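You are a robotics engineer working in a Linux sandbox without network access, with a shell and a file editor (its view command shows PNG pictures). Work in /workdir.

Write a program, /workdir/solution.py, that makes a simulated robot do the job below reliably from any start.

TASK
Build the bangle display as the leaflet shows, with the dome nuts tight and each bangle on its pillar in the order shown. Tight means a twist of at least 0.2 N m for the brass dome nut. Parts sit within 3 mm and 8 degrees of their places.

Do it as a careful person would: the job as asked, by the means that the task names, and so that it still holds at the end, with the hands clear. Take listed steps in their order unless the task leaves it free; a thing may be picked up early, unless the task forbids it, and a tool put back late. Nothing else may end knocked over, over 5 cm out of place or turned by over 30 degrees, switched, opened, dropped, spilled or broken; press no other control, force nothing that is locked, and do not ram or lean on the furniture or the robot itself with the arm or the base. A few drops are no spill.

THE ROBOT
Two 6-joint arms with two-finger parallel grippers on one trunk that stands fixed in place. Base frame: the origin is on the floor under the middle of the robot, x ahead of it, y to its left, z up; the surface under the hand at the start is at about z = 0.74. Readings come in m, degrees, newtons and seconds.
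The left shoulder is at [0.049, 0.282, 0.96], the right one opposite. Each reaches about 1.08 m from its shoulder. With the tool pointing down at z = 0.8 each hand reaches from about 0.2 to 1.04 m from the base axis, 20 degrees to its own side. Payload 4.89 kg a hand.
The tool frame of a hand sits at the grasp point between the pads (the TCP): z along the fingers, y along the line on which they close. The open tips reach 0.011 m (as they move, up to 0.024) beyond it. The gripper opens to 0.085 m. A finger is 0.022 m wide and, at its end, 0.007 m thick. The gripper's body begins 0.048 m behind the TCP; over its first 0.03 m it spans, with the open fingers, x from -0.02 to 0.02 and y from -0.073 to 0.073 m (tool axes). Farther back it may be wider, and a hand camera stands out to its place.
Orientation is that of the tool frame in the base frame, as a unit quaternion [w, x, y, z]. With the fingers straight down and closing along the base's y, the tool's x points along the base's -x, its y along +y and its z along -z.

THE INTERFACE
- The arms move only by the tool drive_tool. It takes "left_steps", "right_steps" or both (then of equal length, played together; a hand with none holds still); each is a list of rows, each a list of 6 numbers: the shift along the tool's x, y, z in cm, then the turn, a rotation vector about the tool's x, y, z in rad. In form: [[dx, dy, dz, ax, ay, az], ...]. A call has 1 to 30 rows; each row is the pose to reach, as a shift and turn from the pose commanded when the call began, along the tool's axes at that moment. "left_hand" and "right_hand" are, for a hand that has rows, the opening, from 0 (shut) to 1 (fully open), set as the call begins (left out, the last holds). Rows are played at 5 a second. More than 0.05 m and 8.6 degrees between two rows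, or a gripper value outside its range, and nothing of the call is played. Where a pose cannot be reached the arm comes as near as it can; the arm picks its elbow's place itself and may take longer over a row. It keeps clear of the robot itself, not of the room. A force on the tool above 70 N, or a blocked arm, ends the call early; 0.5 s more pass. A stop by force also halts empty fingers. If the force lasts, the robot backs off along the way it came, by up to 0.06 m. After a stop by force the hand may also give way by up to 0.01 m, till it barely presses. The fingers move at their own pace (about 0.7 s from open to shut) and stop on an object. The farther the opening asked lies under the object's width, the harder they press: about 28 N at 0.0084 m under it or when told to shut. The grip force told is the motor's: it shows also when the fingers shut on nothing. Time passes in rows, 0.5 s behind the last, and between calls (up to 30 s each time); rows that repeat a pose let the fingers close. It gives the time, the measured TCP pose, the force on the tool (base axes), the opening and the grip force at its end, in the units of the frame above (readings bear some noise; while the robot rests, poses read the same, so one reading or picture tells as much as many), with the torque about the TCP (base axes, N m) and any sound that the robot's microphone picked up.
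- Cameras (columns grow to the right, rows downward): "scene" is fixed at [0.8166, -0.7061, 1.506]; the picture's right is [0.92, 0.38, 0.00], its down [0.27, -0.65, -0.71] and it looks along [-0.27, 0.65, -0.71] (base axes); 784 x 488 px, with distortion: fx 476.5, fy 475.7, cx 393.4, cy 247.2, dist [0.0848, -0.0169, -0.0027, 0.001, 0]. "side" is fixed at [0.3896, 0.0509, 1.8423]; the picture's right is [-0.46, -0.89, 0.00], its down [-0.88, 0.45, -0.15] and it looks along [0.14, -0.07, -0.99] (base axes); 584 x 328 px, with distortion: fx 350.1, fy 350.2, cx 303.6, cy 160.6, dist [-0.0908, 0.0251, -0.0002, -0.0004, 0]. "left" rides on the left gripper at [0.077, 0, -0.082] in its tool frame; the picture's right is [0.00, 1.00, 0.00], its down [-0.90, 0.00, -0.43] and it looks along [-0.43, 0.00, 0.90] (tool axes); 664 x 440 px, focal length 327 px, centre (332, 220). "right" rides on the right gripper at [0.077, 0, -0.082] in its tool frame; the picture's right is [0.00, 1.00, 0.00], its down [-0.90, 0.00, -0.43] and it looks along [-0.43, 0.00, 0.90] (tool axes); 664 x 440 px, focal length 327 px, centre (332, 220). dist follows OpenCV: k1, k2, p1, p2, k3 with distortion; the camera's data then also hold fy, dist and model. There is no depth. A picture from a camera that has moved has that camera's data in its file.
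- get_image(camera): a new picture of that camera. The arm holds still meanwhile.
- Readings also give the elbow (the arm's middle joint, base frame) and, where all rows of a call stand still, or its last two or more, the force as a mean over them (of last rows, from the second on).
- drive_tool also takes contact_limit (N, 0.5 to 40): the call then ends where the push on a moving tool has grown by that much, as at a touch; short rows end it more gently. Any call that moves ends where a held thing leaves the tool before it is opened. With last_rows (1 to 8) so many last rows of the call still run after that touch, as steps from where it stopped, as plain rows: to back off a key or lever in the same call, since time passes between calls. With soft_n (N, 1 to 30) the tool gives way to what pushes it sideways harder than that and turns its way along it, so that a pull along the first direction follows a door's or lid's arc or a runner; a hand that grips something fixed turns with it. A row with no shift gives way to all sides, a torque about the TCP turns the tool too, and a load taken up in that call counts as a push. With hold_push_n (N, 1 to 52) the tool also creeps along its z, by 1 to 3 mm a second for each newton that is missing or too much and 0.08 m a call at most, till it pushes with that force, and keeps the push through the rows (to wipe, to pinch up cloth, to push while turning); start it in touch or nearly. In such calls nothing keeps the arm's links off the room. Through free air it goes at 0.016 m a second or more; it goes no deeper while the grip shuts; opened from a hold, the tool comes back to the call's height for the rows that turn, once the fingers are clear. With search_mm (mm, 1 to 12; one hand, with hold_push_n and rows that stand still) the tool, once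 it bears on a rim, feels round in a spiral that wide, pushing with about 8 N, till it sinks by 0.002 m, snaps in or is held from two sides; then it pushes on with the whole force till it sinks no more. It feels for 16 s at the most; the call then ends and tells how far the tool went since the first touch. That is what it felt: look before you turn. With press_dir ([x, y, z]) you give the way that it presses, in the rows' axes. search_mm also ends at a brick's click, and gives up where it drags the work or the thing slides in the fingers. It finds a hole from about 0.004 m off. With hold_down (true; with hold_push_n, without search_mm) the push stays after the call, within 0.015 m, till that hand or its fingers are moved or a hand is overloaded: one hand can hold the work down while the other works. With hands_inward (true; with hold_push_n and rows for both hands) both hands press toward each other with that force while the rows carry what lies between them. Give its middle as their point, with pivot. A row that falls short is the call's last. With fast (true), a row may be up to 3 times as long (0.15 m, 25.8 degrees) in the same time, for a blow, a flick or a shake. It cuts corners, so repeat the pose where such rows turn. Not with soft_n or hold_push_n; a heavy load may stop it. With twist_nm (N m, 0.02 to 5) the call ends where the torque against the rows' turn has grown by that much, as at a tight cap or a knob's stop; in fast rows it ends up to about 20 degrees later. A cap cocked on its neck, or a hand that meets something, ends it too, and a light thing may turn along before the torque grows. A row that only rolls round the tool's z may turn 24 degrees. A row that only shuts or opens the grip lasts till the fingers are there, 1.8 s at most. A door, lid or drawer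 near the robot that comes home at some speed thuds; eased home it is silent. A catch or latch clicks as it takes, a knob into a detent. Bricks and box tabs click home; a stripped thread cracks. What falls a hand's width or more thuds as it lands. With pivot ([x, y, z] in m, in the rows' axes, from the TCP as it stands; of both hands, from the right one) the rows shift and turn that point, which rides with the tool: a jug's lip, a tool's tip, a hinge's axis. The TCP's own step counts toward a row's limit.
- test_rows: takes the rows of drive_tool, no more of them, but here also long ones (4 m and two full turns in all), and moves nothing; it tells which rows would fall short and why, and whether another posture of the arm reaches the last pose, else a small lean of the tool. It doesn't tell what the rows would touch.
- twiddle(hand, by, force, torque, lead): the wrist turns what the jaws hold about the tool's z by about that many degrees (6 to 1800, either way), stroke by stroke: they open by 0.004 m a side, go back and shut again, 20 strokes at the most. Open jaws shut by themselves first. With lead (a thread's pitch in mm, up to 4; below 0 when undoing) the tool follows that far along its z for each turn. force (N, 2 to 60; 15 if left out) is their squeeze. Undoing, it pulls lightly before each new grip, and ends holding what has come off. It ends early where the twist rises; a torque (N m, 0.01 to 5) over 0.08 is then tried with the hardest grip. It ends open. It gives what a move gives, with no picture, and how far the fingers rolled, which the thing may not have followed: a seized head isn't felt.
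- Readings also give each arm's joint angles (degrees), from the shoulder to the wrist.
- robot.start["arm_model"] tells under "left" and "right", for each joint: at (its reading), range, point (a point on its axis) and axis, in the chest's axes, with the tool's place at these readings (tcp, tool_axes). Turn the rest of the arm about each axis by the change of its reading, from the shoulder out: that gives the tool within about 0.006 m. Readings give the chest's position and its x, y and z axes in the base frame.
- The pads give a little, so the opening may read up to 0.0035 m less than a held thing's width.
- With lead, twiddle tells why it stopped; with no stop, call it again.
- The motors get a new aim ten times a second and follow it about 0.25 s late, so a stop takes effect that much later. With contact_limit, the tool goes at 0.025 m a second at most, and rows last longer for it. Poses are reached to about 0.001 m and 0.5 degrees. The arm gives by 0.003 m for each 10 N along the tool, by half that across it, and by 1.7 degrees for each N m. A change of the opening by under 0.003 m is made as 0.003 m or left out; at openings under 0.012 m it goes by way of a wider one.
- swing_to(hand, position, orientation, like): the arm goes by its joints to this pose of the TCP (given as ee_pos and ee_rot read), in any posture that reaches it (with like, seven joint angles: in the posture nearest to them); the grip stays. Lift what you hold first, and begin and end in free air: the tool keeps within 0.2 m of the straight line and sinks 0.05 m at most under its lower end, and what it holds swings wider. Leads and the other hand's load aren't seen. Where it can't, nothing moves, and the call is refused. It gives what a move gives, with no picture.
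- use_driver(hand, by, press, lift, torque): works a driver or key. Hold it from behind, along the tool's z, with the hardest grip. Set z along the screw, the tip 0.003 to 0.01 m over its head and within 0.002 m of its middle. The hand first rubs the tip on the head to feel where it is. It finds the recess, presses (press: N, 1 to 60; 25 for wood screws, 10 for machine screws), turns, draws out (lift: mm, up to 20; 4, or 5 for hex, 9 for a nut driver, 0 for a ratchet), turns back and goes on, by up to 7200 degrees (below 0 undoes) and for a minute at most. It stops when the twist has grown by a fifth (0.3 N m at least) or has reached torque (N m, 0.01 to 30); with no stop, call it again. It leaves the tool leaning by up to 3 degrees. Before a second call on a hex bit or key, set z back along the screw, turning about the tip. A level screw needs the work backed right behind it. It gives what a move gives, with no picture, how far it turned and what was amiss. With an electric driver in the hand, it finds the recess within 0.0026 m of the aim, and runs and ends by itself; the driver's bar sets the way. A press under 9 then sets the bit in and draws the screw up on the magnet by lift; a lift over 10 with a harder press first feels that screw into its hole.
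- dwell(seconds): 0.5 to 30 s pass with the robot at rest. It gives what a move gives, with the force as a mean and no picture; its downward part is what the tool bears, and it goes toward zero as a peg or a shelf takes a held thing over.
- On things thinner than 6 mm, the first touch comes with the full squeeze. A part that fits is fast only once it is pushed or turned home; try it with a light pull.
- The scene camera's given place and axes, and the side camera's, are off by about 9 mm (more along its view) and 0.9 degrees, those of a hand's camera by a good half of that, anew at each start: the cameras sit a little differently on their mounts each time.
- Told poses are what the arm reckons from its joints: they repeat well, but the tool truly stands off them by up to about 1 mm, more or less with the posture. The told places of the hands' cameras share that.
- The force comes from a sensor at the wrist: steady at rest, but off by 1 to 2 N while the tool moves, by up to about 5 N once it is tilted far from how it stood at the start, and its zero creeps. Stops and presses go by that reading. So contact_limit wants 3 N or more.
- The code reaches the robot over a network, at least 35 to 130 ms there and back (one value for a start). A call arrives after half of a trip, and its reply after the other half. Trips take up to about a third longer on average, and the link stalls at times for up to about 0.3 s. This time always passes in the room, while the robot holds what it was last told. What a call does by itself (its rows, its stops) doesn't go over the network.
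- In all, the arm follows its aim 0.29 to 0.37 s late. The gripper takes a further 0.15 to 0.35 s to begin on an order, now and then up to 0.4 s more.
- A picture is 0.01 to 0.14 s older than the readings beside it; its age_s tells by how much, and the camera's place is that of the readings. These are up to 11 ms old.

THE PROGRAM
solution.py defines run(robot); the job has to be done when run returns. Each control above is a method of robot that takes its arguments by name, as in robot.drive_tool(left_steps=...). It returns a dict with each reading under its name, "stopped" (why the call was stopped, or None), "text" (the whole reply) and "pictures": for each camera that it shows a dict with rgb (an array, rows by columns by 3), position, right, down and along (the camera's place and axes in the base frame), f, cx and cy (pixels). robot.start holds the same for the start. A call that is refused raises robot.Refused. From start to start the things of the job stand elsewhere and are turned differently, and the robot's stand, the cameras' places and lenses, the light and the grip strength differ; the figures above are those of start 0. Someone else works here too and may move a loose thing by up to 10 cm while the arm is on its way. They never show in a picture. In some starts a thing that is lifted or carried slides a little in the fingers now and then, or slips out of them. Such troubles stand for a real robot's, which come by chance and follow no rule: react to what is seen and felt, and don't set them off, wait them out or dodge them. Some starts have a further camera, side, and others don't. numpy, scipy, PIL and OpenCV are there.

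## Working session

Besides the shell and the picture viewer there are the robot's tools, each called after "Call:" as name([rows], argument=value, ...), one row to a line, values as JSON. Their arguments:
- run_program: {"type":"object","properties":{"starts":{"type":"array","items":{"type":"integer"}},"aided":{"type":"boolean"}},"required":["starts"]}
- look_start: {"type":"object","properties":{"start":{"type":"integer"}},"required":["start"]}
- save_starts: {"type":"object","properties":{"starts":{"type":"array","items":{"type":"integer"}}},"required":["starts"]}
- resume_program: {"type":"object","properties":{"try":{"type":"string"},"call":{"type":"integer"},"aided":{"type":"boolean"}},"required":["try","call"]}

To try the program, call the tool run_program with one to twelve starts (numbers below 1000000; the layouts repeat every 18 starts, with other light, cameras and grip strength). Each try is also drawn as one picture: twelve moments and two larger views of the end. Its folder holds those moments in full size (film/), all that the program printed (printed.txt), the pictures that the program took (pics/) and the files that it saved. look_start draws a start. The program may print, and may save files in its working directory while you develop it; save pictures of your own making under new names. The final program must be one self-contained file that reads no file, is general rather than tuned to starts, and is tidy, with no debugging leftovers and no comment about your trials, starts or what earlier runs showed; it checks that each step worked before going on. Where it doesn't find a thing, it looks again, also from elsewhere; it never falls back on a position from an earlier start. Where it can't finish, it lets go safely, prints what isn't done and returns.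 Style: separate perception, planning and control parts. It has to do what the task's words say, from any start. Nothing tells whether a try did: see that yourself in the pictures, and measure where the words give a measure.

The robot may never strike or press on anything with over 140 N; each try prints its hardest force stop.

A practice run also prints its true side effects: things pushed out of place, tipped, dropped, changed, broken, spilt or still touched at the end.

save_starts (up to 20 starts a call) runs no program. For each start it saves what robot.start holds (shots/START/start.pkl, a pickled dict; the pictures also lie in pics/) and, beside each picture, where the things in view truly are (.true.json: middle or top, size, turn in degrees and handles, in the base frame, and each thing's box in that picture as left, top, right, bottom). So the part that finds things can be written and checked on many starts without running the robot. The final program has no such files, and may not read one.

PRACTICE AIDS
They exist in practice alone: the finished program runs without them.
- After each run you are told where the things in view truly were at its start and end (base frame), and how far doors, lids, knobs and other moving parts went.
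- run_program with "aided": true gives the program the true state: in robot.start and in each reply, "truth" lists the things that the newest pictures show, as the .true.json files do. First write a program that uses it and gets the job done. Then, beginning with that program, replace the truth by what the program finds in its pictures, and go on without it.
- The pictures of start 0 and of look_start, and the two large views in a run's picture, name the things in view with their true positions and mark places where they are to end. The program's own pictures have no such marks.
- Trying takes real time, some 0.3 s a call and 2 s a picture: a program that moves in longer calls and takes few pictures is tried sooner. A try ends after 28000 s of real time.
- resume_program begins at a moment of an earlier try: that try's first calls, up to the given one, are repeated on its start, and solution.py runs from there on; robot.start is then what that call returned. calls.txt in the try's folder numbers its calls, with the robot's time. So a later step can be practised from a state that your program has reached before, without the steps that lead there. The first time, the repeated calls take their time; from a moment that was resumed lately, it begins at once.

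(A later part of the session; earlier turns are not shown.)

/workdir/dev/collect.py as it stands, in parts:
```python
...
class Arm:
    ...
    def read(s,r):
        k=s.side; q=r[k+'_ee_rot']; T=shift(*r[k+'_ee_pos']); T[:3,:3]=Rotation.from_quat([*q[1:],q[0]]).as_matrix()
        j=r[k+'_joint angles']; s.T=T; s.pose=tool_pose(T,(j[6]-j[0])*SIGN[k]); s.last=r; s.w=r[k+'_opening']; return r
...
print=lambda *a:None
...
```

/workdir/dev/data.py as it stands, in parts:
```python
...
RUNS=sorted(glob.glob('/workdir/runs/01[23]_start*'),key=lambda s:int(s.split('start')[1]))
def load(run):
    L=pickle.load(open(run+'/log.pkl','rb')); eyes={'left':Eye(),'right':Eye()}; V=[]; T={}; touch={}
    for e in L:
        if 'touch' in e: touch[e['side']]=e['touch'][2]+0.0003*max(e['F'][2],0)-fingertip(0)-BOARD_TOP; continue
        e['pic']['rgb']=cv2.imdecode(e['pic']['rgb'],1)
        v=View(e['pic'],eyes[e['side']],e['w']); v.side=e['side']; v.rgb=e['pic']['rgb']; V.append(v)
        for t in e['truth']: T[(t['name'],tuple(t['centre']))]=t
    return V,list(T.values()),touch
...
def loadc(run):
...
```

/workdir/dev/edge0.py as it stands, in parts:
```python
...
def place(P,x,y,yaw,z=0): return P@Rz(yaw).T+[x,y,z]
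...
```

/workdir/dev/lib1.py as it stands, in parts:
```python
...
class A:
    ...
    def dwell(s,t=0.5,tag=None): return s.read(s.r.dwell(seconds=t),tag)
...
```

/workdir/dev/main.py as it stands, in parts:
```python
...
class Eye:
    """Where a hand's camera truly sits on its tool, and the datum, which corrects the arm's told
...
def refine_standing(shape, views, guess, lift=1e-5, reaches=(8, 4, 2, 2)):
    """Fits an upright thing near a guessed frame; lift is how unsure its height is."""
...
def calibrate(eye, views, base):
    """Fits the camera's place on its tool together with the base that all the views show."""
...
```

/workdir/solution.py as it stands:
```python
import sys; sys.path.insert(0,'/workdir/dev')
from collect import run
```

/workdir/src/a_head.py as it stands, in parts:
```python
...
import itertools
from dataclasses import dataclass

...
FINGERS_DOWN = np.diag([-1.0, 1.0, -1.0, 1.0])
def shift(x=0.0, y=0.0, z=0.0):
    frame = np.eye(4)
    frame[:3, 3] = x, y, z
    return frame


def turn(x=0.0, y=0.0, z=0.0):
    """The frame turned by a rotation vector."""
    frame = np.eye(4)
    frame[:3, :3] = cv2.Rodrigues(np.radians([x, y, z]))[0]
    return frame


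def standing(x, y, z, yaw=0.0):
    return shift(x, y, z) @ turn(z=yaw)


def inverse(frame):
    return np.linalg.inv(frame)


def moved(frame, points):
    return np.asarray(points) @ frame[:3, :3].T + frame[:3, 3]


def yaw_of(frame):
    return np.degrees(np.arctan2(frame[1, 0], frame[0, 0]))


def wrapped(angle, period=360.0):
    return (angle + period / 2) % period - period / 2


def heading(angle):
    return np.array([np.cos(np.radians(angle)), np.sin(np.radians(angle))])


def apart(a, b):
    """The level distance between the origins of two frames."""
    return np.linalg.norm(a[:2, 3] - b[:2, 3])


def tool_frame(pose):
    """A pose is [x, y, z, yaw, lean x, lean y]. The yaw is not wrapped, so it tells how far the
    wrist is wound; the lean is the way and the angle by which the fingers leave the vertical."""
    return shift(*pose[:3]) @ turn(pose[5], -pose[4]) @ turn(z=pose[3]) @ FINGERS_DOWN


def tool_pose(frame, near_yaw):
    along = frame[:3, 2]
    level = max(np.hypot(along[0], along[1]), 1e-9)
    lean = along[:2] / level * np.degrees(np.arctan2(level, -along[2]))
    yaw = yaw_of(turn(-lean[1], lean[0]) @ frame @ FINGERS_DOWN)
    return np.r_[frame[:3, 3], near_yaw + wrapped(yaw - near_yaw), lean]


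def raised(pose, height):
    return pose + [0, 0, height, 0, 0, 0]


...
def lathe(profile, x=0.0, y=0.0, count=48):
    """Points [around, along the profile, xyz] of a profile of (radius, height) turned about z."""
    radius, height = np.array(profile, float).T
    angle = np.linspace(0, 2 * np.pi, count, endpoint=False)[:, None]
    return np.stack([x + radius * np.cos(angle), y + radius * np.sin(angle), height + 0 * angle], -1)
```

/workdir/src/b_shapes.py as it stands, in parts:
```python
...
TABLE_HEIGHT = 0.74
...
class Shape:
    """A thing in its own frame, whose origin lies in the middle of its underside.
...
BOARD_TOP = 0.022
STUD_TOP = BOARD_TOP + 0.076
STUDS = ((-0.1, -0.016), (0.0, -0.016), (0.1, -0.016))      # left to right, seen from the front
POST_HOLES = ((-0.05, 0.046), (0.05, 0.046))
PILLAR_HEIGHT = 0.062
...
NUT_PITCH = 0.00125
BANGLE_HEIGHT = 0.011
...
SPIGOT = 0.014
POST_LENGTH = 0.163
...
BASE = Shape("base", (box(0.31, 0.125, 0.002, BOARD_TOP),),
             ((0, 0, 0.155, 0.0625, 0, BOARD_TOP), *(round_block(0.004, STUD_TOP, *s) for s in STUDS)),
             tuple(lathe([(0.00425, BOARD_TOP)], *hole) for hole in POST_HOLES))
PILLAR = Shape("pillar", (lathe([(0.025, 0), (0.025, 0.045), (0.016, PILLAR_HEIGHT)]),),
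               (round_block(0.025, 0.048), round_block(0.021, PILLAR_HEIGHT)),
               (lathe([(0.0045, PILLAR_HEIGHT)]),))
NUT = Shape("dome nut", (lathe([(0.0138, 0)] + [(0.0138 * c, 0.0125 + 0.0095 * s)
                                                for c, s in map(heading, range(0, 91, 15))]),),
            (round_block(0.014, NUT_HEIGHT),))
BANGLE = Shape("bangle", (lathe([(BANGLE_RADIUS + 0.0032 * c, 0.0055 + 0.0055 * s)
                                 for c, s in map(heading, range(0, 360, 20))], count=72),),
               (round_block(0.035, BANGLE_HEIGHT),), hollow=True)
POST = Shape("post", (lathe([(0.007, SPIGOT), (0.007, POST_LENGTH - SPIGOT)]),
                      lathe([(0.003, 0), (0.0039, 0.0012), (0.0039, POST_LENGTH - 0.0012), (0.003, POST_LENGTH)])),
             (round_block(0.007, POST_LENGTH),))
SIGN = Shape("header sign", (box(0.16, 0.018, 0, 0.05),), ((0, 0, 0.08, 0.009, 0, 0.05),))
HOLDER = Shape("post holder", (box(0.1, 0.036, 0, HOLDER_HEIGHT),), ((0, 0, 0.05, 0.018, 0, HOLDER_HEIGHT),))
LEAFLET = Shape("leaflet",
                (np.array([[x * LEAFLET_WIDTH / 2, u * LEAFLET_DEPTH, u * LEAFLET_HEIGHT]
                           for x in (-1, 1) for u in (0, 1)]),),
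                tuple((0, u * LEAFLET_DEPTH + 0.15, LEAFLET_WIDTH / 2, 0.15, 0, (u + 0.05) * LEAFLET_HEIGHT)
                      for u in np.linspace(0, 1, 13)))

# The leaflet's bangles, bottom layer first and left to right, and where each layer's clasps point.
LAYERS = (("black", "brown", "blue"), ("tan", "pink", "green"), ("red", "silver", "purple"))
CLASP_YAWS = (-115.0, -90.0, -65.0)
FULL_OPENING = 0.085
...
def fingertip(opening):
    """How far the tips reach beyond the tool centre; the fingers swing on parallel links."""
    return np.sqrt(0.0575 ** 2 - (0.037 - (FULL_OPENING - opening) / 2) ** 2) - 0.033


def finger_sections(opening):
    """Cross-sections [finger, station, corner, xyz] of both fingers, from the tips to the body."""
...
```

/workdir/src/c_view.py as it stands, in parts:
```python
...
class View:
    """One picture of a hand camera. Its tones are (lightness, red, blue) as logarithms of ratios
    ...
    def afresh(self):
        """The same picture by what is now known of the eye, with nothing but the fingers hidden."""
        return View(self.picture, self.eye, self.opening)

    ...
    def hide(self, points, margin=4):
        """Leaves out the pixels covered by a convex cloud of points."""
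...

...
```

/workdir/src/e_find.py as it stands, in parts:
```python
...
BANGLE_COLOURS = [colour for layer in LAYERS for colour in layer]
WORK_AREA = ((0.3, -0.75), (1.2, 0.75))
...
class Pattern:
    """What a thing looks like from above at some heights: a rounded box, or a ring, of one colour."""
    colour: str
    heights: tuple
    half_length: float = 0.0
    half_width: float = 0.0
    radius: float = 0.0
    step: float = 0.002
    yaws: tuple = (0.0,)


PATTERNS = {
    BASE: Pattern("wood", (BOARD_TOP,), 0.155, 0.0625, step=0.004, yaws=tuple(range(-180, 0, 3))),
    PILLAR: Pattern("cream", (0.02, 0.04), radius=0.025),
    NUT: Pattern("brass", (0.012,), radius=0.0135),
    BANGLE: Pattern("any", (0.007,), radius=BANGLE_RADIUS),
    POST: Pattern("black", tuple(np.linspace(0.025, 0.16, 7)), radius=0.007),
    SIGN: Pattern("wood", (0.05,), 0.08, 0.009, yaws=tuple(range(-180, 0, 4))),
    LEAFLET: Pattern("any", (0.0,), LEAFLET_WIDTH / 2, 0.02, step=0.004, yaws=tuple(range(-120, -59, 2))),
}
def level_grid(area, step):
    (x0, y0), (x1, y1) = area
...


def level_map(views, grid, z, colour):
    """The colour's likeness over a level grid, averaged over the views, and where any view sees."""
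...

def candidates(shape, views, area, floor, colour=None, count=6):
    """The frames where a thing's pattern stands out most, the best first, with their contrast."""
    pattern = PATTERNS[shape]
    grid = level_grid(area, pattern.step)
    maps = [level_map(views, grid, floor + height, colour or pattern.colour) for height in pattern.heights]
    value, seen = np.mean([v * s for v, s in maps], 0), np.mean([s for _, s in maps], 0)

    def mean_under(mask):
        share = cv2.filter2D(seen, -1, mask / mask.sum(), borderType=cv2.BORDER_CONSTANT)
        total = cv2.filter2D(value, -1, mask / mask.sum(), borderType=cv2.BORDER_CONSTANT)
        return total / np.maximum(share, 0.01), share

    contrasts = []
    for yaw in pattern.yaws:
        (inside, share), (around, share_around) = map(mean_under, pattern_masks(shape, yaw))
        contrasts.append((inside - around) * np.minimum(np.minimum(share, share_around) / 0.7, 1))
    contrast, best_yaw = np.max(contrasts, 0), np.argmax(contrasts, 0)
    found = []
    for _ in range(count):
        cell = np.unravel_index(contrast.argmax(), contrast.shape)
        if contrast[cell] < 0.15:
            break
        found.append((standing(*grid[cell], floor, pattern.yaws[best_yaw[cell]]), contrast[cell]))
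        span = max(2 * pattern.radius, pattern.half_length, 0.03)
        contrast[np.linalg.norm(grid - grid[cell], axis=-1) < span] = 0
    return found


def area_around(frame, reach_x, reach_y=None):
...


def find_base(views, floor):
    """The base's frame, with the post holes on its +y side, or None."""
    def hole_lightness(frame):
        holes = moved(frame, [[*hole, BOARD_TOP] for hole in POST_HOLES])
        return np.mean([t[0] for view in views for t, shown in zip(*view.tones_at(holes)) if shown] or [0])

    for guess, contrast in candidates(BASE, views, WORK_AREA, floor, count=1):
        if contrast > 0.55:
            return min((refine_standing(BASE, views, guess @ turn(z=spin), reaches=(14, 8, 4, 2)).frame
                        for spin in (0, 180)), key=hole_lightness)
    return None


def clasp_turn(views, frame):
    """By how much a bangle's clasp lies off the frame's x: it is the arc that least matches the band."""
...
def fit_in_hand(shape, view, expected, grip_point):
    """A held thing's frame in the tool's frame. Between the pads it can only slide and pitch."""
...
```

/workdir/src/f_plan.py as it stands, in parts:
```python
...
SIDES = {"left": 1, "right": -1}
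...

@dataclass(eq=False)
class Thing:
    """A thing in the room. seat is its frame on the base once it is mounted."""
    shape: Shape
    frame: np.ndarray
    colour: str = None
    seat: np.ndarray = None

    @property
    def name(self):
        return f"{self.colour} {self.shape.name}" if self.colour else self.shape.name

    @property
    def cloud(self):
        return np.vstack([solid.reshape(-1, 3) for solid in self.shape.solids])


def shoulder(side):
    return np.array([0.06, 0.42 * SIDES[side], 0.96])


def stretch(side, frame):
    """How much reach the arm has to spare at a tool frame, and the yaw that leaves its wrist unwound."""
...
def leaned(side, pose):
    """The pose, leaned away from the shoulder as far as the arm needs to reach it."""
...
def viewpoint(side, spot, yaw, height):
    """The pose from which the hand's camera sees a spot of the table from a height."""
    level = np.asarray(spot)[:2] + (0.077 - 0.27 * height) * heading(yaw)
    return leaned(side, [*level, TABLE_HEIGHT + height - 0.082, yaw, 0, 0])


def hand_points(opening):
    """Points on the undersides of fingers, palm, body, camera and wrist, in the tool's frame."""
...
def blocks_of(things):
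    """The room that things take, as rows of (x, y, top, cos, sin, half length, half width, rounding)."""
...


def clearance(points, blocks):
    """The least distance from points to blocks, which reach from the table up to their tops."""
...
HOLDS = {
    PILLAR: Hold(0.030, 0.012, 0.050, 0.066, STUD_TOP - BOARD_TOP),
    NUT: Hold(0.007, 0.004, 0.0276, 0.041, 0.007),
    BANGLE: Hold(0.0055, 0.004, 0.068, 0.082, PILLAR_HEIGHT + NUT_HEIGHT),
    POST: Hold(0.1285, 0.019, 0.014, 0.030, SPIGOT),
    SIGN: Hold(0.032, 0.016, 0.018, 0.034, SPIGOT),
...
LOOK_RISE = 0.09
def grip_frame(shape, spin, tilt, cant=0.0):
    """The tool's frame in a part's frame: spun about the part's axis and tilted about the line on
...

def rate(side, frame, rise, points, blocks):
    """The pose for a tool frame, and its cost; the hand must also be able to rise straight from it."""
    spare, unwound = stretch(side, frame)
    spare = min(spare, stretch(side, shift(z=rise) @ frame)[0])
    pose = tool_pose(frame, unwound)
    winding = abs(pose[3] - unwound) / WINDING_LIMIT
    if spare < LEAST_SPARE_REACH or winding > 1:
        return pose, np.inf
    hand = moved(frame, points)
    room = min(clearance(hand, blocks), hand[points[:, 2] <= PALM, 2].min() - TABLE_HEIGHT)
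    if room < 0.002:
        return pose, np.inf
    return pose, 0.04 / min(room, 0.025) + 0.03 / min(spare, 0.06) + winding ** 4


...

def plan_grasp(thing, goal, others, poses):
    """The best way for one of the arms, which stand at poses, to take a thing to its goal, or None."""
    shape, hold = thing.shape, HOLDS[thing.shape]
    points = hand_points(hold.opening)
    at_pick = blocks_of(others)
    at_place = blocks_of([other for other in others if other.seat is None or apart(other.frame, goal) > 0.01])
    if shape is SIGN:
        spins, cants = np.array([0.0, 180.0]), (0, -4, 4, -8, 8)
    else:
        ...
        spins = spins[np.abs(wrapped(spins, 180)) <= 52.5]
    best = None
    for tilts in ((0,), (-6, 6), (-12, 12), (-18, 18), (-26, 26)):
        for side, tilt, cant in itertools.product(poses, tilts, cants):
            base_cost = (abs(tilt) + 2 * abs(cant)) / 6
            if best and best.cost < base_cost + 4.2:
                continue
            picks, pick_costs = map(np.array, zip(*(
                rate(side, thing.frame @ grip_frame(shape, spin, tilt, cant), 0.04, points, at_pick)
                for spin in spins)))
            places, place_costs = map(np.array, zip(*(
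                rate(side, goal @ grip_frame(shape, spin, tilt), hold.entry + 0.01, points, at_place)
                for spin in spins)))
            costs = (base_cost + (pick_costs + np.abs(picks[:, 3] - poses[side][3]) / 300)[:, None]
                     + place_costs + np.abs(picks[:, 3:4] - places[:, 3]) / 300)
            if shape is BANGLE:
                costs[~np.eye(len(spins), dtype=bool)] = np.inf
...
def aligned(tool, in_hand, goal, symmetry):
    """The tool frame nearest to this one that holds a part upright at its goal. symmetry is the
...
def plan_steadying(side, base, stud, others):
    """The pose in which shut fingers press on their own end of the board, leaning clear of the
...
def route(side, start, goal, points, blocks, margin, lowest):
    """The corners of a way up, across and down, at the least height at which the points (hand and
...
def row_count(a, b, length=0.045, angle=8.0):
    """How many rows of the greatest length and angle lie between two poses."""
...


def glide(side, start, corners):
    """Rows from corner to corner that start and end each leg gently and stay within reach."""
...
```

```bash
cd /workdir && python3 - <<'E'
p='src/f_plan.py'; s=open(p).read()
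a=s.index('@dataclass(eq=False)\nclass Thing'); b=s.index('def shoulder')
s=s[:a]+s[b:]
s=s.replace('''def rate(side, frame, rise, points, blocks):
''','''def rate(side, frame, rise, points, blocks, clutter=()):
''')
s=s.replace('''    return pose, 0.04 / min(room, 0.025) + 0.03 / min(spare, 0.06) + winding ** 4
''','''    crowding = max(1 - clearance(hand, clutter) / 0.015, 0) if len(clutter) else 0
    return pose, 0.04 / min(room, 0.025) + 0.03 / min(spare, 0.06) + winding ** 4 + 3 * crowding
''')
s=s.replace("def plan_grasp(thing, goal, others, poses):","def plan_grasp(thing, goal, others, clutter, poses):")
s=s.replace("0.04, points, at_pick)","0.04, points, at_pick, clutter)")
open(p,'w').write(s)
p='src/b_shapes.py'; s=open(p).read()
s=s.replace('''
# The leaflet's bangles''','''WALL = Shape("wall", (), ((0, 0.28, 1.5, 0.1, 0, 1.5),))          # in a frame at the leaflet's foot

# The leaflet's bangles''')
open(p,'w').write(s)
p='src/e_find.py'; s=open(p).read()
s=s.replace('''    """What a thing looks like from above at some heights: a rounded box, or a ring, of one colour."""
    colour: str
''','''    """What a thing looks like from above at some heights: a rounded box, or a ring, of one colour,
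    which stands out from what is around it by at least contrast."""
    colour: str
    contrast: float
''')
for k,v in (('"wood", (BOARD_TOP',0.55),('"cream", (',0.38),('"brass", (',0.45),('"any", (0.007',0.36),('"black", tuple',0.28),('"wood", (0.05',0.55),('"any", (0.0,',0.5)):
    c,r=k.split(', ',1); assert 'Pattern('+k in s; s=s.replace('Pattern('+k,f'Pattern({c}, {v}, {r}')
s=s.replace("def candidates(shape, views, area, floor, colour=None, count=6):","def candidates(shape, views, area, colour=None, count=6):")
s=s.replace("floor + height","TABLE_HEIGHT + height").replace("if contrast[cell] < 0.15:","if contrast[cell] < pattern.contrast:").replace("standing(*grid[cell], floor,","standing(*grid[cell], TABLE_HEIGHT,")
s=s.replace("def find_base(views, floor):","def find_base(views):")
s=s.replace('''    for guess, contrast in candidates(BASE, views, WORK_AREA, floor, count=1):
        if contrast > 0.55:
            return min((refine_standing(BASE, views, guess @ turn(z=spin), reaches=(14, 8, 4, 2)).frame
                        for spin in (0, 180)), key=hole_lightness)
''','''    for guess, _ in candidates(BASE, views, WORK_AREA, count=1):
        return min((refine_standing(BASE, views, guess @ turn(z=spin), reaches=(14, 8, 4, 2)).frame
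                    for spin in (0, 180)), key=hole_lightness)
''')
open(p,'w').write(s)
E
cat > src/e_scene.py <<'E'
# =====================================================================================
# Perception: what is known of the table
# =====================================================================================

KIT = [(PILLAR, None, 3), (NUT, None, 3), (POST, None, 2), (SIGN, None, 1)] + [
    (BANGLE, colour, 1) for colour in BANGLE_COLOURS]
HOLDER_FLOOR = 0.006


@dataclass(eq=False)
class Thing:
    """A thing in the room. seat is its frame on the base once it is mounted."""
    shape: Shape
    frame: np.ndarray
    colour: str = None
    seat: np.ndarray = None

    @property
    def name(self):
        return f"{self.colour} {self.shape.name}" if self.colour else self.shape.name

    @property
    def cloud(self):
        return np.vstack([solid.reshape(-1, 3) for solid in self.shape.solids])


def without(view, things):
    """A copy of the view in which these things are left out."""
    view = view.afresh()
    for thing in things:
        points = moved(thing.frame, thing.cloud)
        if moved(inverse(view.camera), points)[:, 2].min() > 0.02:
            view.hide(points)
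    return view


def measure(shape, views, guess):
    """Fits a standing part near a guess; a bangle's frame is turned to its clasp."""
    fit = refine_standing(shape, views, guess)
    if shape is BANGLE:
        fit.frame = fit.frame @ turn(z=clasp_turn(views, fit.frame))
    return fit


class Scene:
    def __init__(self):
        self.base = None
        self.parts = []
        self.fixtures = {}

    def things(self, but=None):
        things = [self.base, *self.parts, *self.fixtures.values()]
        return [thing for thing in things if thing is not None and thing is not but]

    def loose(self, shape, colour=None):
        return [part for part in self.parts if part.shape is shape and part.colour == colour and part.seat is None]

    def mounted(self):
        return [part for part in self.parts if part.seat is not None]

    def move_base(self, frame):
        self.base.frame = frame
        for part in self.mounted():
            part.frame = frame @ part.seat

    def sightings(self, shape, colour, views, area, but=None):
        """Frames of such parts in an area, leaving out those that are known already."""
        known = [part for part in self.parts if part is not but and part.shape is shape]
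        return [measure(shape, views, guess @ shift(z=HOLDER_FLOOR * (shape is POST))).frame
                for guess, _ in candidates(shape, views, area, colour)
                if all(apart(guess, part.frame) > 0.02 for part in known)]

    def take_stock(self, views):
        """Adds the parts that are still missing. Tells whether all is found."""
        area = area_around(self.base.frame @ shift(y=0.04), 0.36, 0.58)
        missing = 0
        for shape, colour, count in KIT:
            wanted = count - len(self.loose(shape, colour))
            frames = self.sightings(shape, colour, views, area)[:wanted] if wanted else []
            self.parts += [Thing(shape, frame, colour) for frame in frames]
            missing += wanted - len(frames)
        behind = area_around(self.base.frame @ shift(y=0.28), 0.18, 0.4)
        for frame, _ in candidates(LEAFLET, views, behind, count=1):
            self.fixtures[LEAFLET] = Thing(LEAFLET, frame)
            self.fixtures[WALL] = Thing(WALL, standing(*frame[:3, 3], -90))
        self.note_holder()
        return not missing and LEAFLET in self.fixtures

    def note_holder(self):
        posts = [post.frame[:2, 3] for post in self.loose(POST)]
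        if len(posts) == 2 and np.linalg.norm(posts[1] - posts[0]) < 0.07:
            yaw = np.degrees(np.arctan2(*(posts[1] - posts[0])[::-1]))
            self.fixtures[HOLDER] = Thing(HOLDER, standing(*np.mean(posts, 0), TABLE_HEIGHT, yaw))

    def follow(self, part, views, reach):
        """Looks for a loose part within reach of where it was. Tells whether it is found."""
        margin = reach + np.hypot(*part.cloud[:, :2].T).max() + 0.02
        frames = self.sightings(part.shape, part.colour, views, area_around(part.frame, margin), but=part)
        frames = [frame for frame in frames if apart(frame, part.frame) < reach]
        if frames:
            part.frame = min(frames, key=lambda frame: apart(frame, part.frame))
            self.note_holder()
        return bool(frames)

    def follow_base(self, views):
        """Fits the base, helped by the studs, nuts and posts on it. Tells whether it is in its place."""
        on_top = [part for part in self.mounted() if part.shape in (NUT, POST)]
        marks = [moved(part.seat, part.cloud) for part in on_top]
        if not any(part.shape is NUT for part in on_top):
            marks += [lathe([(0.004, STUD_TOP)], *stud) for stud in STUDS]
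        fit = refine_standing(replace(BASE, marks=BASE.marks + tuple(marks)), views, self.base.frame)
        if fit.support > 0.4:
            self.move_base(fit.frame)
        return fit.support > 0.4

    def clutter(self, view, around):
        """Blocks for whatever else the view shows near a frame."""
        known = [thing for thing in self.things() if thing.shape is not WALL and apart(thing.frame, around) < 0.3]
        grid = level_grid(area_around(around, 0.1), 0.004)
        other, seen = level_map([without(view, known)], grid, TABLE_HEIGHT, "any")
        solid = cv2.erode(np.uint8(other * seen > 0.8), np.ones((3, 3), np.uint8))
        return np.reshape([[*cell, TABLE_HEIGHT + 0.06, 1, 0, 0, 0, 0.008]
                           for cell in grid[::2, ::2][solid[::2, ::2] > 0]], (-1, 8))


E
sed -i 's/^from dataclasses import dataclass$/from dataclasses import dataclass, replace/' src/a_head.py
cat > src/g_arm.py <<'E'
# =====================================================================================
# Control: one arm
# =====================================================================================

class Trouble(Exception):
    """A step did not go as planned."""


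class Slip(Trouble):
    """A part is no longer between the fingers."""


class Arm:
    def __init__(self, robot, side):
        self.robot, self.side = robot, side
        self.eye = Eye()
        self.held = None
        self.in_hand = None
        self.note(robot.start)

    def note(self, reply):
        def reading(name):
            return reply[f"{self.side}_{name}"]

        told = shift(*reading("ee_pos"))
        told[:3, :3] = Rotation.from_quat(np.roll(reading("ee_rot"), -1)).as_matrix()
        joints = reading("joint angles")
        self.frame = self.eye.datum @ told
        self.pose = tool_pose(self.frame, (joints[6] - joints[0]) * SIDES[self.side])
        self.opening = reading("opening")
        self.force = np.array(reading("ft_force"))
        self.twist = reading("ft_torque")[2]

    def play(self, rows, opening=None, **options):
        """Drives through poses. Tells whether a touch or twist that was asked for ended them."""
        origin = self.frame
        if opening is not None:
            options[f"{self.side}_hand"] = float(np.clip(opening / FULL_OPENING, 0, 1))
        for first in range(0, len(rows), 30):
            frames = [tool_frame(row) for row in rows[first:first + 30]]
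            options[f"{self.side}_steps"] = [
                np.r_[step[:3, 3] * 100, Rotation.from_matrix(step[:3, :3]).as_rotvec()].tolist()
                for step in inverse(origin) @ frames]
            reply = self.robot.drive_tool(**options)
            self.note(reply)
            if self.held and self.opening < HOLDS[self.held.shape].width - 0.005:
                raise Slip(f"the {self.held.name} slipped out of the fingers")
            if reply["stopped"] and "asked" in reply["stopped"]:
                return True
            if reply["stopped"]:
                raise Trouble(reply["stopped"])
            origin = frames[-1]
        return False

    def go(self, *corners, opening=None):
        rows = glide(self.side, self.pose, corners)
        self.play(rows, opening)
        if row_count(self.pose, rows[-1], 0.008, 3.0) > 1:
            raise Trouble(f"the {self.side} arm fell short")

    def settle(self, pose, within=0.0003):
        """Goes to a pose nearby and corrects what it is off by."""
        self.go(pose)
        for _ in range(3):
            if row_count(self.pose, pose, within, 0.5) < 1:
                break
            self.play([pose])

    def creep(self, pose, limit=5.0, step=0.004):
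        """Goes straight toward a pose until something is touched. Tells whether it was."""
        rows = np.linspace(self.pose, pose, int(row_count(self.pose, pose, step, 2.0)) + 2)[1:]
        return self.play([leaned(self.side, row) for row in rows], contact_limit=limit)

    def roll(self, pose, step, **options):
        return self.play(np.linspace(self.pose, pose, int(abs(pose[3] - self.pose[3]) / step) + 2)[1:], **options)

    def set_fingers(self, opening):
        self.play([self.pose], opening)

    def rest(self, seconds=0.5):
        self.note(self.robot.dwell(seconds=seconds))

    def look(self):
        return View(self.robot.get_image(camera=self.side)["pictures"][self.side], self.eye, self.opening)

    def points(self, opening=None):
        """The hand and its load as points in the tool's frame."""
        points = hand_points(max(self.opening, opening or 0))
        return np.vstack([points, moved(self.in_hand, self.held.cloud[::3])]) if self.held else points

    def load_frame(self):
        return self.frame @ self.in_hand


E
cat > src/h_job.py <<'E'
# =====================================================================================
# Control: the steps of the job
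# =====================================================================================

SYMMETRY = {BANGLE: 360.0, SIGN: 180.0}
HOVER = 0.005
TIGHT = 0.2
NUT_RISE = 0.007
BANGLE_RELEASE = BOARD_TOP + 0.022


def parking(side):
    return np.array([0.42, 0.58 * SIDES[side], 1.08, 0, 0, 0])


class Job:
    def __init__(self, robot):
        self.arms = {side: Arm(robot, side) for side in SIDES}
        self.scene = Scene()

    # ---- moving about

    def travel(self, arm, goal, opening=None):
        """Takes the hand over all that is in the way. An empty hand keeps higher than the posts."""
        blocks = blocks_of(self.scene.things(but=arm.held))
        if row_count(arm.pose * [1, 1, 0, 1, 1, 1], goal * [1, 1, 0, 1, 1, 1], 0.03, 45) < 1:
            margin, lowest = 0.004, 0.0
        else:
            margin, lowest = (0.02, TABLE_HEIGHT + 0.08) if arm.held else (0.03, TABLE_HEIGHT + 0.19)
        arm.go(*route(arm.side, arm.pose, goal, arm.points(opening), blocks, margin, lowest), opening=opening)

    def park(self, arm):
        if np.linalg.norm(arm.pose[:3] - parking(arm.side)[:3]) > 0.02:
            self.travel(arm, parking(arm.side))

    def other(self, arm):
        return next(other for other in self.arms.values() if other is not arm)

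    def use(self, side):
        """An arm, with the other one out of its way."""
        self.park(self.other(self.arms[side]))
        return self.arms[side]

    def view_of(self, arm, spot, yaw=0.0, height=0.42):
        self.travel(arm, viewpoint(arm.side, spot, yaw, height), FULL_OPENING)
        return arm.look()

    def nearer_arm(self, spot):
        return self.use("left" if spot[1] > 0 else "right")

    # ---- getting to know the table

    def locate_base(self):
        for spot in ((0.62, 0.1), (0.62, -0.15), (0.8, -0.1), (0.8, 0.15), (0.5, 0.3), (0.5, -0.3)):
            frame = find_base([self.view_of(self.nearer_arm(spot), spot)])
            if frame is not None:
                self.scene.base = self.scene.base or Thing(BASE, frame)
                self.scene.move_base(frame)
                return
        raise Trouble("the base is not to be seen")

    def feel_height(self, arm):
        """Touches the board with shut fingers to set the arm's datum. Gives the views on the way."""
        spot = moved(self.scene.base.frame, [-0.135 * SIDES[arm.side], 0.025, BOARD_TOP + fingertip(0.0)])
        touch = leaned(arm.side, [*spot, 0, 0, 0])
        self.travel(arm, raised(touch, 0.19), opening=0.0)
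        views = [arm.look()]
        arm.creep(raised(touch, 0.014), step=0.005)
        views.append(arm.look())
        if not arm.creep(raised(touch, -0.012), limit=4.0, step=0.002):
            raise Trouble("the board was not felt")
        arm.rest()
        lowest = moved(arm.frame, finger_sections(0.0))[..., 2].min() + 0.0003 * max(arm.force[2], 0)
        arm.eye.datum = shift(z=TABLE_HEIGHT + BOARD_TOP - lowest) @ arm.eye.datum
        arm.go(raised(touch, 0.19))
        return views

    def prepare(self, arm):
        """Looks over the arm's half of the table and calibrates its camera on the base."""
        side, middle = SIDES[arm.side], self.scene.base.frame[:2, 3]
        views = [self.view_of(arm, middle + offset)
                 for offset in ((-0.07, 0.24 * side), (0.17, 0.24 * side), (0.17, 0.04 * side))]
        views += [self.view_of(arm, middle, yaw * side, 0.34) for yaw in (90, 0, -90, -150)]
        views += self.feel_height(arm)
        for _ in range(2):
            fit = calibrate(arm.eye, [view.afresh() for view in views], self.scene.base.frame)
            self.scene.move_base(fit.frame)
        if fit.support < 0.65:
            raise Trouble(f"the {arm.side} camera could not be calibrated")
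        return [view.afresh() for view in views]

    def survey(self):
        self.locate_base()
        views = []
        for side in SIDES:
            views += self.prepare(self.use(side))
        if not self.scene.take_stock(views):
            raise Trouble("not all parts are to be seen")

    # ---- taking a part

    def search(self, part):
        """Looks for a part that is not where it was, from farther and farther off."""
        spot = part.frame[:2, 3]
        arm = self.nearer_arm(spot)
        views = []
        for yaw, reach in ((0, 0.15), (80, 0.15), (-80, 0.3)):
            views.append(self.view_of(arm, spot, yaw, 0.36))
            if len(views) > 1 and self.scene.follow(part, views, reach):
                return
        raise Trouble(f"the {part.name} is not to be seen")

    def plan(self, part, goal, clutter=()):
        poses = {side: arm.pose for side, arm in self.arms.items()}
        grasp = plan_grasp(part, goal, self.scene.things(but=part), clutter, poses)
        if grasp is None:
            raise Trouble(f"there is no way to take the {part.name} to its place")
        return grasp

    def approach(self, part, goal):
        """Brings a hand over the part as it is seen from there. Gives the grasp."""
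        grasp = self.plan(part, goal)
        for _ in range(6):
            arm = self.use(grasp.side)
            self.travel(arm, raised(grasp.pick, LOOK_RISE), HOLDS[part.shape].opening)
            view = arm.look()
            if not self.scene.follow(part, [view], 0.03):
                self.search(part)
                grasp = self.plan(part, goal)
                continue
            before, grasp = grasp, self.plan(part, goal, self.scene.clutter(view, part.frame))
            if grasp.side == arm.side and row_count(before.pick, grasp.pick, 0.015, 25) < 1:
                self.travel(arm, raised(grasp.pick, LOOK_RISE))
                return grasp
        raise Trouble(f"the {part.name} does not stay in its place")

    def take(self, part, goal):
        """Grips a part. Gives the grasp, or None if the hand came up empty."""
        grasp = self.approach(part, goal)
        arm, hold = self.arms[grasp.side], HOLDS[part.shape]
        if not arm.creep(grasp.pick):
            fit = refine_standing(part.shape, [arm.look()], part.frame)
            if fit.support > 0.4 and apart(fit.frame, part.frame) < 0.005:
                arm.settle(grasp.pick + np.r_[fit.frame[:3, 3] - part.frame[:3, 3], 0, 0, 0], within=0.0006)
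                part.frame = fit.frame
                arm.set_fingers(max(hold.width - 0.009, 0))
                if abs(arm.opening - hold.width) < 0.003:
                    arm.held, arm.in_hand = part, grasp.in_hand
                    return grasp
                arm.set_fingers(hold.opening)
        arm.go(raised(arm.pose, LOOK_RISE))
        return None

    # ---- putting a part on the base

    def line_up(self, arm, seat, height):
        """Holds the part over its seat, by pictures that show both. Gives the pose that seats it."""
        part = arm.held
        for _ in range(5):
            view = arm.look()
            fit = fit_in_hand(part.shape, view, arm.in_hand, [0, 0, HOLDS[part.shape].height])
            arm.in_hand, part.frame = fit.frame, view.tool @ fit.frame
            if part.shape is BANGLE:
                arm.in_hand = arm.in_hand @ turn(z=clasp_turn([view], part.frame))
            if not self.scene.follow_base([without(view, [part])]):
                raise Trouble("the base is not in its place")
            goal = aligned(arm.frame, arm.in_hand, self.scene.base.frame @ seat, SYMMETRY.get(part.shape))
            seated = tool_pose(goal, arm.pose[3])
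            near = row_count(arm.pose, raised(seated, height), 0.003, 4.0) < 1
            arm.settle(raised(seated, height))
            if near:
                return seated
        raise Trouble(f"the {part.name} could not be lined up")

    def lower(self, arm, seat):
        """Lowers the held part onto its seat, trying all round if it lands on a rim."""
        part = arm.held
        height = HOLDS[part.shape].entry + HOVER
        stop = -0.003
        if part.shape is BANGLE:
            height = STUD_TOP + 0.008 + HOVER - seat[2, 3]
            stop = max(BANGLE_RELEASE - seat[2, 3], 0.001)
        nudges = [(0, 0), (0, 0)] + [radius * heading(angle) for radius in (0.001, 0.002) for angle in range(0, 360, 60)]
        for attempt, nudge in enumerate(nudges):
            if attempt < 2:
                seated = self.line_up(arm, seat, height)
            target = seated + np.r_[nudge, 0, 0, 0, 0]
            if attempt >= 2:
                arm.settle(raised(target, height))
            for level, step in ((height - 0.012, 0.002), (stop + 0.007, 0.004), (stop, 0.002)):
                if seated[2] + level < arm.pose[2] and arm.creep(raised(target, level), step=step):
                    break
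            if arm.pose[2] - seated[2] < max(stop, 0) + 0.003:
                return
            arm.go(raised(target, height))
        raise Trouble(f"the {part.name} does not go onto its seat")

    def let_go(self, arm):
        part, arm.held = arm.held, None
        part.frame = arm.load_frame()
        arm.set_fingers(HOLDS[part.shape].opening)
        arm.go(raised(arm.pose, LOOK_RISE))

    def is_seated(self, arm, part, seat):
        view = arm.look()
        goal = self.scene.base.frame @ seat
        fit = refine_standing(part.shape, [view], goal, lift=0.003)
        return True

    def mount(self, shape, seat, colour=None):
        """Takes a loose part to a seat on the base; the leftmost part goes first, as the seats do."""
        part = max(self.scene.loose(shape, colour), key=lambda part: part.frame[1, 3])
        for _ in range(5):
            grasp = self.take(part, self.scene.base.frame @ seat)
            if grasp is None:
                continue
            arm = self.arms[grasp.side]
            try:
                self.travel(arm, raised(grasp.place, HOLDS[shape].entry + HOVER))
                self.lower(arm, seat)
            except Slip as slip:
                print(slip)
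                part.frame, arm.held = standing(*arm.load_frame()[:2, 3], TABLE_HEIGHT), None
                arm.look()
                self.search(part)
                continue
            self.let_go(arm)
            if self.is_seated(arm, part, seat):
                part.seat, part.frame = seat, self.scene.base.frame @ seat
                return part
        raise Trouble(f"the {part.name} could not be mounted")

    # ---- tightening a nut

    def steady_base(self, arm, nut):
        """Presses the board down with one hand, so that it doesn't turn with the nut."""
        pose = plan_steadying(arm.side, self.scene.base.frame, nut.frame, self.scene.things())
        if pose is None:
            raise Trouble("there is no room to steady the base")
        self.travel(arm, raised(pose, 0.03), opening=0.0)
        arm.creep(raised(pose, -0.006), limit=4.0, step=0.002)
        down = (arm.frame[:3, :3].T @ [0, 0, -1]).tolist()
        arm.play([arm.pose] * 8, hold_push_n=16, hold_down=True, press_dir=down)

    def grip_pose(self, arm, nut, winding):
        frame = nut.frame @ grip_frame(NUT, 0, 0)
        return np.r_[frame[:3, 3], stretch(arm.side, frame)[1] + winding, 0, 0]

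    def stroke(self, arm, nut):
        """Winds the nut down by one turn of the wrist. Tells whether it began to bear."""
        start = self.grip_pose(arm, nut, 160)
        arm.roll(start, 23)
        arm.settle(start)
        arm.set_fingers(HOLDS[NUT].width - 0.008)
        sink = NUT_PITCH * 320 / 360
        bears = arm.roll(raised(self.grip_pose(arm, nut, -160), -sink), 23, twist_nm=0.12)
        height = max(nut.seat[2, 3] - sink * (start[3] - arm.pose[3]) / 320, BOARD_TOP + PILLAR_HEIGHT)
        nut.seat[2, 3] = height
        nut.frame = self.scene.base.frame @ nut.seat
        arm.set_fingers(HOLDS[NUT].opening - 0.004)
        return bears

    def final_twist(self, arm, nut):
        """Turns the nut on slowly with the hardest grip. Gives the twist that it then holds."""
        start = self.grip_pose(arm, nut, 60)
        arm.roll(start, 23)
        arm.settle(start)
        arm.rest()
        unloaded = arm.twist
        arm.set_fingers(0.0)
        for _ in range(12):
            arm.roll(arm.pose - [0, 0, 0, 4, 0, 0], 1.5)
            arm.rest()
            twist = arm.twist - unloaded
            if twist > TIGHT + 0.1:
                break
        arm.set_fingers(HOLDS[NUT].opening - 0.004)
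        return twist

    def tighten(self, nut):
        arm = self.arms[max(SIDES, key=lambda side: stretch(side, nut.frame @ FINGERS_DOWN)[0])]
        helper = self.other(arm)
        self.park(arm)
        self.steady_base(helper, nut)
        self.travel(arm, raised(self.grip_pose(arm, nut, 160), 0.04), HOLDS[NUT].opening)
        nut.frame = refine_standing(NUT, [arm.look()], nut.frame).frame
        nut.seat = inverse(self.scene.base.frame) @ nut.frame
        arm.creep(self.grip_pose(arm, nut, 160))
        for _ in range(12):
            if self.stroke(arm, nut) and self.final_twist(arm, nut) > TIGHT + 0.04:
                break
        else:
            raise Trouble("a dome nut does not get tight")
        arm.go(raised(arm.pose, LOOK_RISE))
        self.park(arm)
        helper.go(raised(helper.pose, 0.03))

    # ---- the leaflet's steps

    def build(self):
        self.survey()
        for stud in STUDS:
            self.mount(PILLAR, standing(*stud, BOARD_TOP))
        nuts = [self.mount(NUT, standing(*stud, BOARD_TOP + PILLAR_HEIGHT + NUT_RISE)) for stud in STUDS]
        for nut in nuts:
            self.tighten(nut)
        for level, (colours, clasp) in enumerate(zip(LAYERS, CLASP_YAWS)):
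            for stud, colour in zip(STUDS, colours):
                self.mount(BANGLE, standing(*stud, BOARD_TOP + level * BANGLE_HEIGHT, clasp), colour)
        for hole in POST_HOLES:
            self.mount(POST, standing(*hole, BOARD_TOP - SPIGOT))
        self.mount(SIGN, standing(0, POST_HOLES[0][1], BOARD_TOP + POST_LENGTH - 2 * SPIGOT))
        for arm in self.arms.values():
            self.park(arm)


def run(robot):
    job = Job(robot)
    try:
        job.build()
    except (Trouble, robot.Refused) as trouble:
        print("Not done:", trouble)
E
cat > dev/wrap.py <<'E'
"""Development wrapper: records all replies, traces the job, and can replay a recorded try."""
import pickle,sys,time,traceback,functools,os
import numpy as np, cv2
np.set_printoptions(precision=2,suppress=True,linewidth=200)
class Done(BaseException): pass
def pack(r):
    r=dict(r); r['pictures']={k:dict(c,rgb=cv2.imencode('.png',np.asarray(c['rgb']))[1]) for k,c in r.get('pictures',{}).items() if k in('left','right')}; return r
def unpack(r):
    r=dict(r); r['pictures']={k:dict(c,rgb=cv2.imdecode(c['rgb'],1)) for k,c in r['pictures'].items()}; return r
def read_log(path):
    L=[]
    with open(path,'rb') as f:
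        while True:
            try: L.append(pickle.load(f))
            except (EOFError,pickle.UnpicklingError): return L
class Proxy:
    def __init__(s,robot=None,past=None,upto=None,out=None,trace=None):
        s.r=robot; s.past=past or []; s.upto=len(s.past)-1 if upto is None else upto; s.n=0; s.t=0; s.truth={}; s.f=out and open(out,'wb'); s.trace=trace
        s.Refused=robot.Refused if robot else type('Refused',(Exception,),{})
        s.start=unpack(s.past[0][2]) if past else robot.start
        s.keep('start',{},s.start)
    def keep(s,name,kw,r):
        if s.f: pickle.dump((name,kw,pack(r)),s.f); s.f.flush()
        s.t=r.get('time',s.t); s.last=r
        if r.get('truth'): s.truth=r['truth']
    def __getattr__(s,name):
        def call(**kw):
            s.n+=1
            if s.n<=s.upto:
                assert s.past[s.n][0]==name,(s.n,name,s.past[s.n][0]); r=unpack(s.past[s.n][2])
            elif s.r is None: raise Done
            else: r=getattr(s.r,name)(**kw)
            s.keep(name,kw,r)
            odd=[f'{k}={v}' for k,v in r.items() if not k.startswith(('stopped','text','time','chest','truth','pictures','left_','right_'))]
            if (r.get('stopped') and 'asked' not in r['stopped']) or odd: s.say('!!',r.get('stopped'),odd)
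            return r
        return call
    def say(s,*a): print(f'{s.n:4d} {s.t:6.1f}',*a,file=s.trace,flush=True)
def pz(p): return np.round(np.r_[p[:3]*1000,p[3:]],1)
def instrument(M,R):
    def fr(F): return np.round(np.r_[F[:3,3]*1000,M.yaw_of(F)],1)
    def after(obj,name,fn,before=None):
        if not hasattr(obj,name): return
        f=getattr(obj,name)
        @functools.wraps(f)
        def g(*a,**k):
            if before: before(*a,**k)
            r=f(*a,**k); fn(r,*a,**k); return r
        setattr(obj,name,g)
    no=lambda *a,**k:None
    quiet=[0]
    def q(d): quiet[0]+=d
    after(M.Scene,'take_stock',lambda r,*a:(q(-1),R.say('stock',r,len(a[0].parts))),lambda *a:q(1))
    after(M.Job,'mount',no,lambda j,sh,seat,colour=None:R.say('=== mount',sh.name,colour,fr(seat)))
    after(M.Job,'tighten',no,lambda j,n:R.say('=== tighten',fr(n.seat)))
    after(M.Job,'search',lambda r,j,p,*a:R.say('found',fr(p.frame)),lambda j,p,*a:R.say('!! search',p.name,fr(p.frame)))
    after(M.Job,'plan',lambda g,*a,**k:R.say('plan',g.side,pz(g.pick),pz(g.place),round(g.cost,1),'clutter',len(a[3]) if len(a)>3 else '') if g else R.say('no plan'))
    after(M,'calibrate',lambda f,*a:R.say('cal',round(f.support,2),f.values*[1000,1000,1000,1,1,1,1000,1000,1],'datum',round(a[0].datum[2,3]*1000,1)))
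    after(M,'candidates',lambda c,sh,*a,**k:quiet[0] or R.say('cand',sh.name,[(fr(F)[:2].tolist(),round(float(x),2)) for F,x in c[:3]]))
    after(M,'refine_standing',lambda f,sh,*a,**k:quiet[0] or R.say('  fit',sh.name,'sup %.2f/%d'%(f.support,f.seen),'d',f.values[:4]*[1000,1000,1000,1],fr(f.frame)))
    after(M,'fit_in_hand',lambda f,sh,*a,**k:R.say('  inhand','sup %.2f/%d'%(f.support,f.seen),f.values*[1000,1000,1000,1,1,1]))
    after(M,'clasp_turn',lambda t,*a:quiet[0] or R.say('  clasp',M.wrapped(t)))
    after(M.Arm,'creep',lambda t,a,p,*b,**k:R.say('  creep',t,pz(a.pose-p)[:3],'z',pz(a.pose)[2],'F',a.force))
    after(M.Arm,'settle',lambda t,a,p,*b,**k:R.say('  settle',pz(a.pose-p)))
    after(M.Arm,'set_fingers',lambda t,a,w:R.say('  fingers',round(w*1000,1),round(a.opening*1000,1),'F',a.force))
    after(M.Arm,'roll',lambda t,a,p,*b,**k:R.say('  roll',t,pz(a.pose),'F',a.force,'Tz',a.twist,'Fo',R.last[('left' if a.side=='right' else 'right')+'_ft_force']))
    after(M.Arm,'rest',lambda t,a,*b:R.say('  rest F',a.force,'Tz',a.twist))
    after(M.Job,'steady_base',lambda t,j,a,n:R.say('steady',a.side,pz(a.pose),a.force))
    after(M.Job,'final_twist',lambda t,*a:R.say('twist',t))
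    after(M.Job,'is_seated',lambda t,*a:R.say('seated',t))
def main(M,robot,past=None,upto=None):
    t0=time.process_time()
    R=Proxy(robot,past and read_log(past),upto,'log.pkl',open('trace.txt','w')); instrument(M,R)
    try: M.run(R)
    except Exception: traceback.print_exc(limit=-3,file=sys.stdout); traceback.print_exc(file=R.trace)
    print('calls',R.n,'t',R.t,'cpu',round(time.process_time()-t0))
def replay(M,run,upto=None,trace=None):
    R=Proxy(None,read_log(run+'/log.pkl'),upto,None,trace or sys.stdout); instrument(M,R)
    try: M.run(R)
    except Done: pass
    return R
E
cat > dev/mk.sh <<'E'
#!/bin/bash
# usage: mk.sh [past_run upto] : builds a development solution.py
cd /workdir; cat src/?_*.py > solution.py
A=""; [ -n "$1" ] && A=",'/workdir/runs/$1/log.pkl',$2"
cat >> solution.py <<F


_run = run
def run(robot):
    import sys; sys.path.insert(0,'/workdir/dev'); import wrap
    class Names:
        def __getattr__(s,k):
            try: return globals()['_run' if k=='run' else k]
            except KeyError: raise AttributeError(k)
        def __setattr__(s,k,v): globals()[k]=v
    wrap.main(Names(),robot$A)
F
python3 -m pyflakes solution.py 2>/dev/null | head; python3 -c "import solution"
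E
chmod +x dev/mk.sh; dev/mk.sh
cat > dev/t.py <<'E'
from data import *
import time
for run in RUNS[:]:
    V,T,B=loadc(run); t0=time.time()
    S=Scene(); b=find_base([V[2]]); S.base=Thing(BASE,b); ok=S.take_stock(V); t1=time.time()
    poses={s:parking(s) for s in SIDES}; out=[]
    def m(shape,seat,colour=None):
        p=max(S.loose(shape,colour),key=lambda p:p.frame[1,3]); g=plan_grasp(p,S.base.frame@seat,S.things(p),(),poses)
        out.append('NONE' if g is None else f'{g.side[0]}{np.hypot(*g.pick[4:]):.0f}:{g.cost:.0f}'); p.seat=seat; p.frame=S.base.frame@seat; return p
    for st in STUDS: m(PILLAR,standing(*st,BOARD_TOP))
    N=[m(NUT,standing(*st,BOARD_TOP+PILLAR_HEIGHT+.007)) for st in STUDS]
    for n in N:
        side=max(SIDES,key=lambda s:stretch(s,n.frame@FINGERS_DOWN)[0]); o='left' if side=='right' else 'right'
        p=plan_steadying(o,S.base.frame,n.frame,S.things()); out.append(f'[{side[0]}{stretch(side,n.frame@FINGERS_DOWN)[0]*100:.0f} '+('NONE' if p is None else f'{np.hypot(*p[4:]):.0f}')+']')
    for l,(cs,cl) in enumerate(zip(LAYERS,CLASP_YAWS)):
        for st,c in zip(STUDS,cs): m(BANGLE,standing(*st,BOARD_TOP+l*.011,cl),c)
    for h in POST_HOLES: m(POST,standing(*h,BOARD_TOP-SPIGOT))
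    m(SIGN,standing(0,.046,BOARD_TOP+.135))
    print(name(run),ok,round(yaw_of(b)),f'{t1-t0:.0f}s {time.time()-t1:.0f}s',*out,flush=True)
E
python3 dev/t.py
```

```text
0 True -93 11s 5s r0:7 r0:6 r0:6 l0:5 l0:5 r0:5 [l29 10] [l24 30] [r28 10] NONE NONE NONE r26:12 l26:12 l26:12 l0:6 l0:7 r0:6 r0:4 r0:4 l0:5
6 True -87 11s 5s l0:6 r0:6 r0:6 l0:5 l0:9 r0:5 [l37 10] [l33 30] [l27 NONE] NONE NONE NONE r26:12 l26:12 l26:12 r0:7 l0:7 r0:6 l0:5 l0:4 l0:5
10 True -91 11s 4s l0:6 r0:6 r0:6 l0:5 l0:5 r0:5 [l17 10] [l13 30] [r14 10] NONE NONE NONE r26:12 l26:12 l26:12 l0:6 l0:7 r0:6 r6:7 r0:5 l0:8
19 True -90 11s 5s r0:6 r0:6 r0:6 l0:5 l0:5 r0:5 [l30 10] [l25 30] [r29 10] NONE NONE NONE r26:13 l26:12 l26:12 l0:7 l0:6 l0:7 r0:4 r0:4 l0:5
20 True -89 11s 4s r0:7 r0:6 r0:6 l0:5 r0:5 r0:5 [l24 10] [r29 30] [r33 10] NONE NONE NONE r26:13 l26:12 r26:12 r0:6 l0:7 r0:6 r0:5 r0:4 r0:5
21 True -90 11s 4s l0:6 r0:6 r0:6 r0:5 r0:6 r0:5 [l17 10] [r20 30] [r24 10] NONE NONE NONE r26:13 l26:12 r26:12 r0:7 l0:6 r0:6 r0:5 r0:4 l0:5
22 True -90 11s 4s r0:6 r0:6 r0:6 r0:6 r0:5 r0:5 [l20 10] [r17 30] [r22 10] NONE NONE NONE r26:12 l26:12 r26:12 l0:6 l0:6 r0:6 r0:4 r0:4 r0:5
23 True -89 11s 5s r0:6 r0:6 r0:6 r0:5 r0:5 l0:5 [l33 10] [l27 30] [r30 10] NONE NONE NONE r26:12 l26:13 l26:12 r0:6 l0:6 l0:7 l0:4 r0:4 l0:5
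25 True -90 11s 5s l0:6 l0:6 r0:6 l0:5 l0:5 r0:5 [l34 10] [l30 30] [l24 NONE] NONE NONE NONE r26:12 l26:13 l26:13 l0:6 l0:7 l0:6 l0:4 l0:4 l27:20
26 True -90 11s 5s r0:6 r0:6 r0:6 l0:5 r12:7 r0:5 [l15 10] [r13 30] [r17 10] NONE NONE NONE r26:14 l26:12 l26:12 l0:7 l0:6 r0:7 r12:7 r6:6 l10:10
27 True -83 11s 4s l0:6 r0:6 r0:6 l0:5 r0:5 r0:5 [r23 NONE] [r28 20] [r30 10] NONE NONE NONE r26:12 l26:12 l26:12 r0:7 l0:6 r0:6 r0:5 r0:4 r0:5
30 True -90 12s 5s r0:6 r12:8 r0:6 r0:6 r0:5 r0:5 [l18 10] [r16 30] [r20 10] NONE NONE NONE r26:12 l26:12 r26:13 r0:6 l0:7 r0:6 r0:4 r0:4 l0:6
31 True -88 12s 6s l0:6 r0:6 r0:6 l0:5 l0:7 l0:7 [l34 10] [l28 30] [r30 10] NONE NONE NONE r26:13 l26:12 r26:12 r0:6 l0:6 r0:7 l0:4 r0:4 l0:5
34 True -93 12s 4s r0:6 r0:6 r0:6 l0:5 r0:5 r0:5 [r18 NONE] [r23 30] [r27 10] NONE NONE NONE r26:13 l26:13 l26:13 l0:7 l0:6 r0:6 r0:5 r0:4 r0:5
35 True -87 12s 5s l0:6 r0:6 r0:7 l0:5 l0:5 r0:5 [l28 10] [l23 30] [r24 10] NONE NONE NONE r26:12 l26:14 l26:12 l0:6 l0:6 r0:6 r0:5 r0:4 l26:10
```

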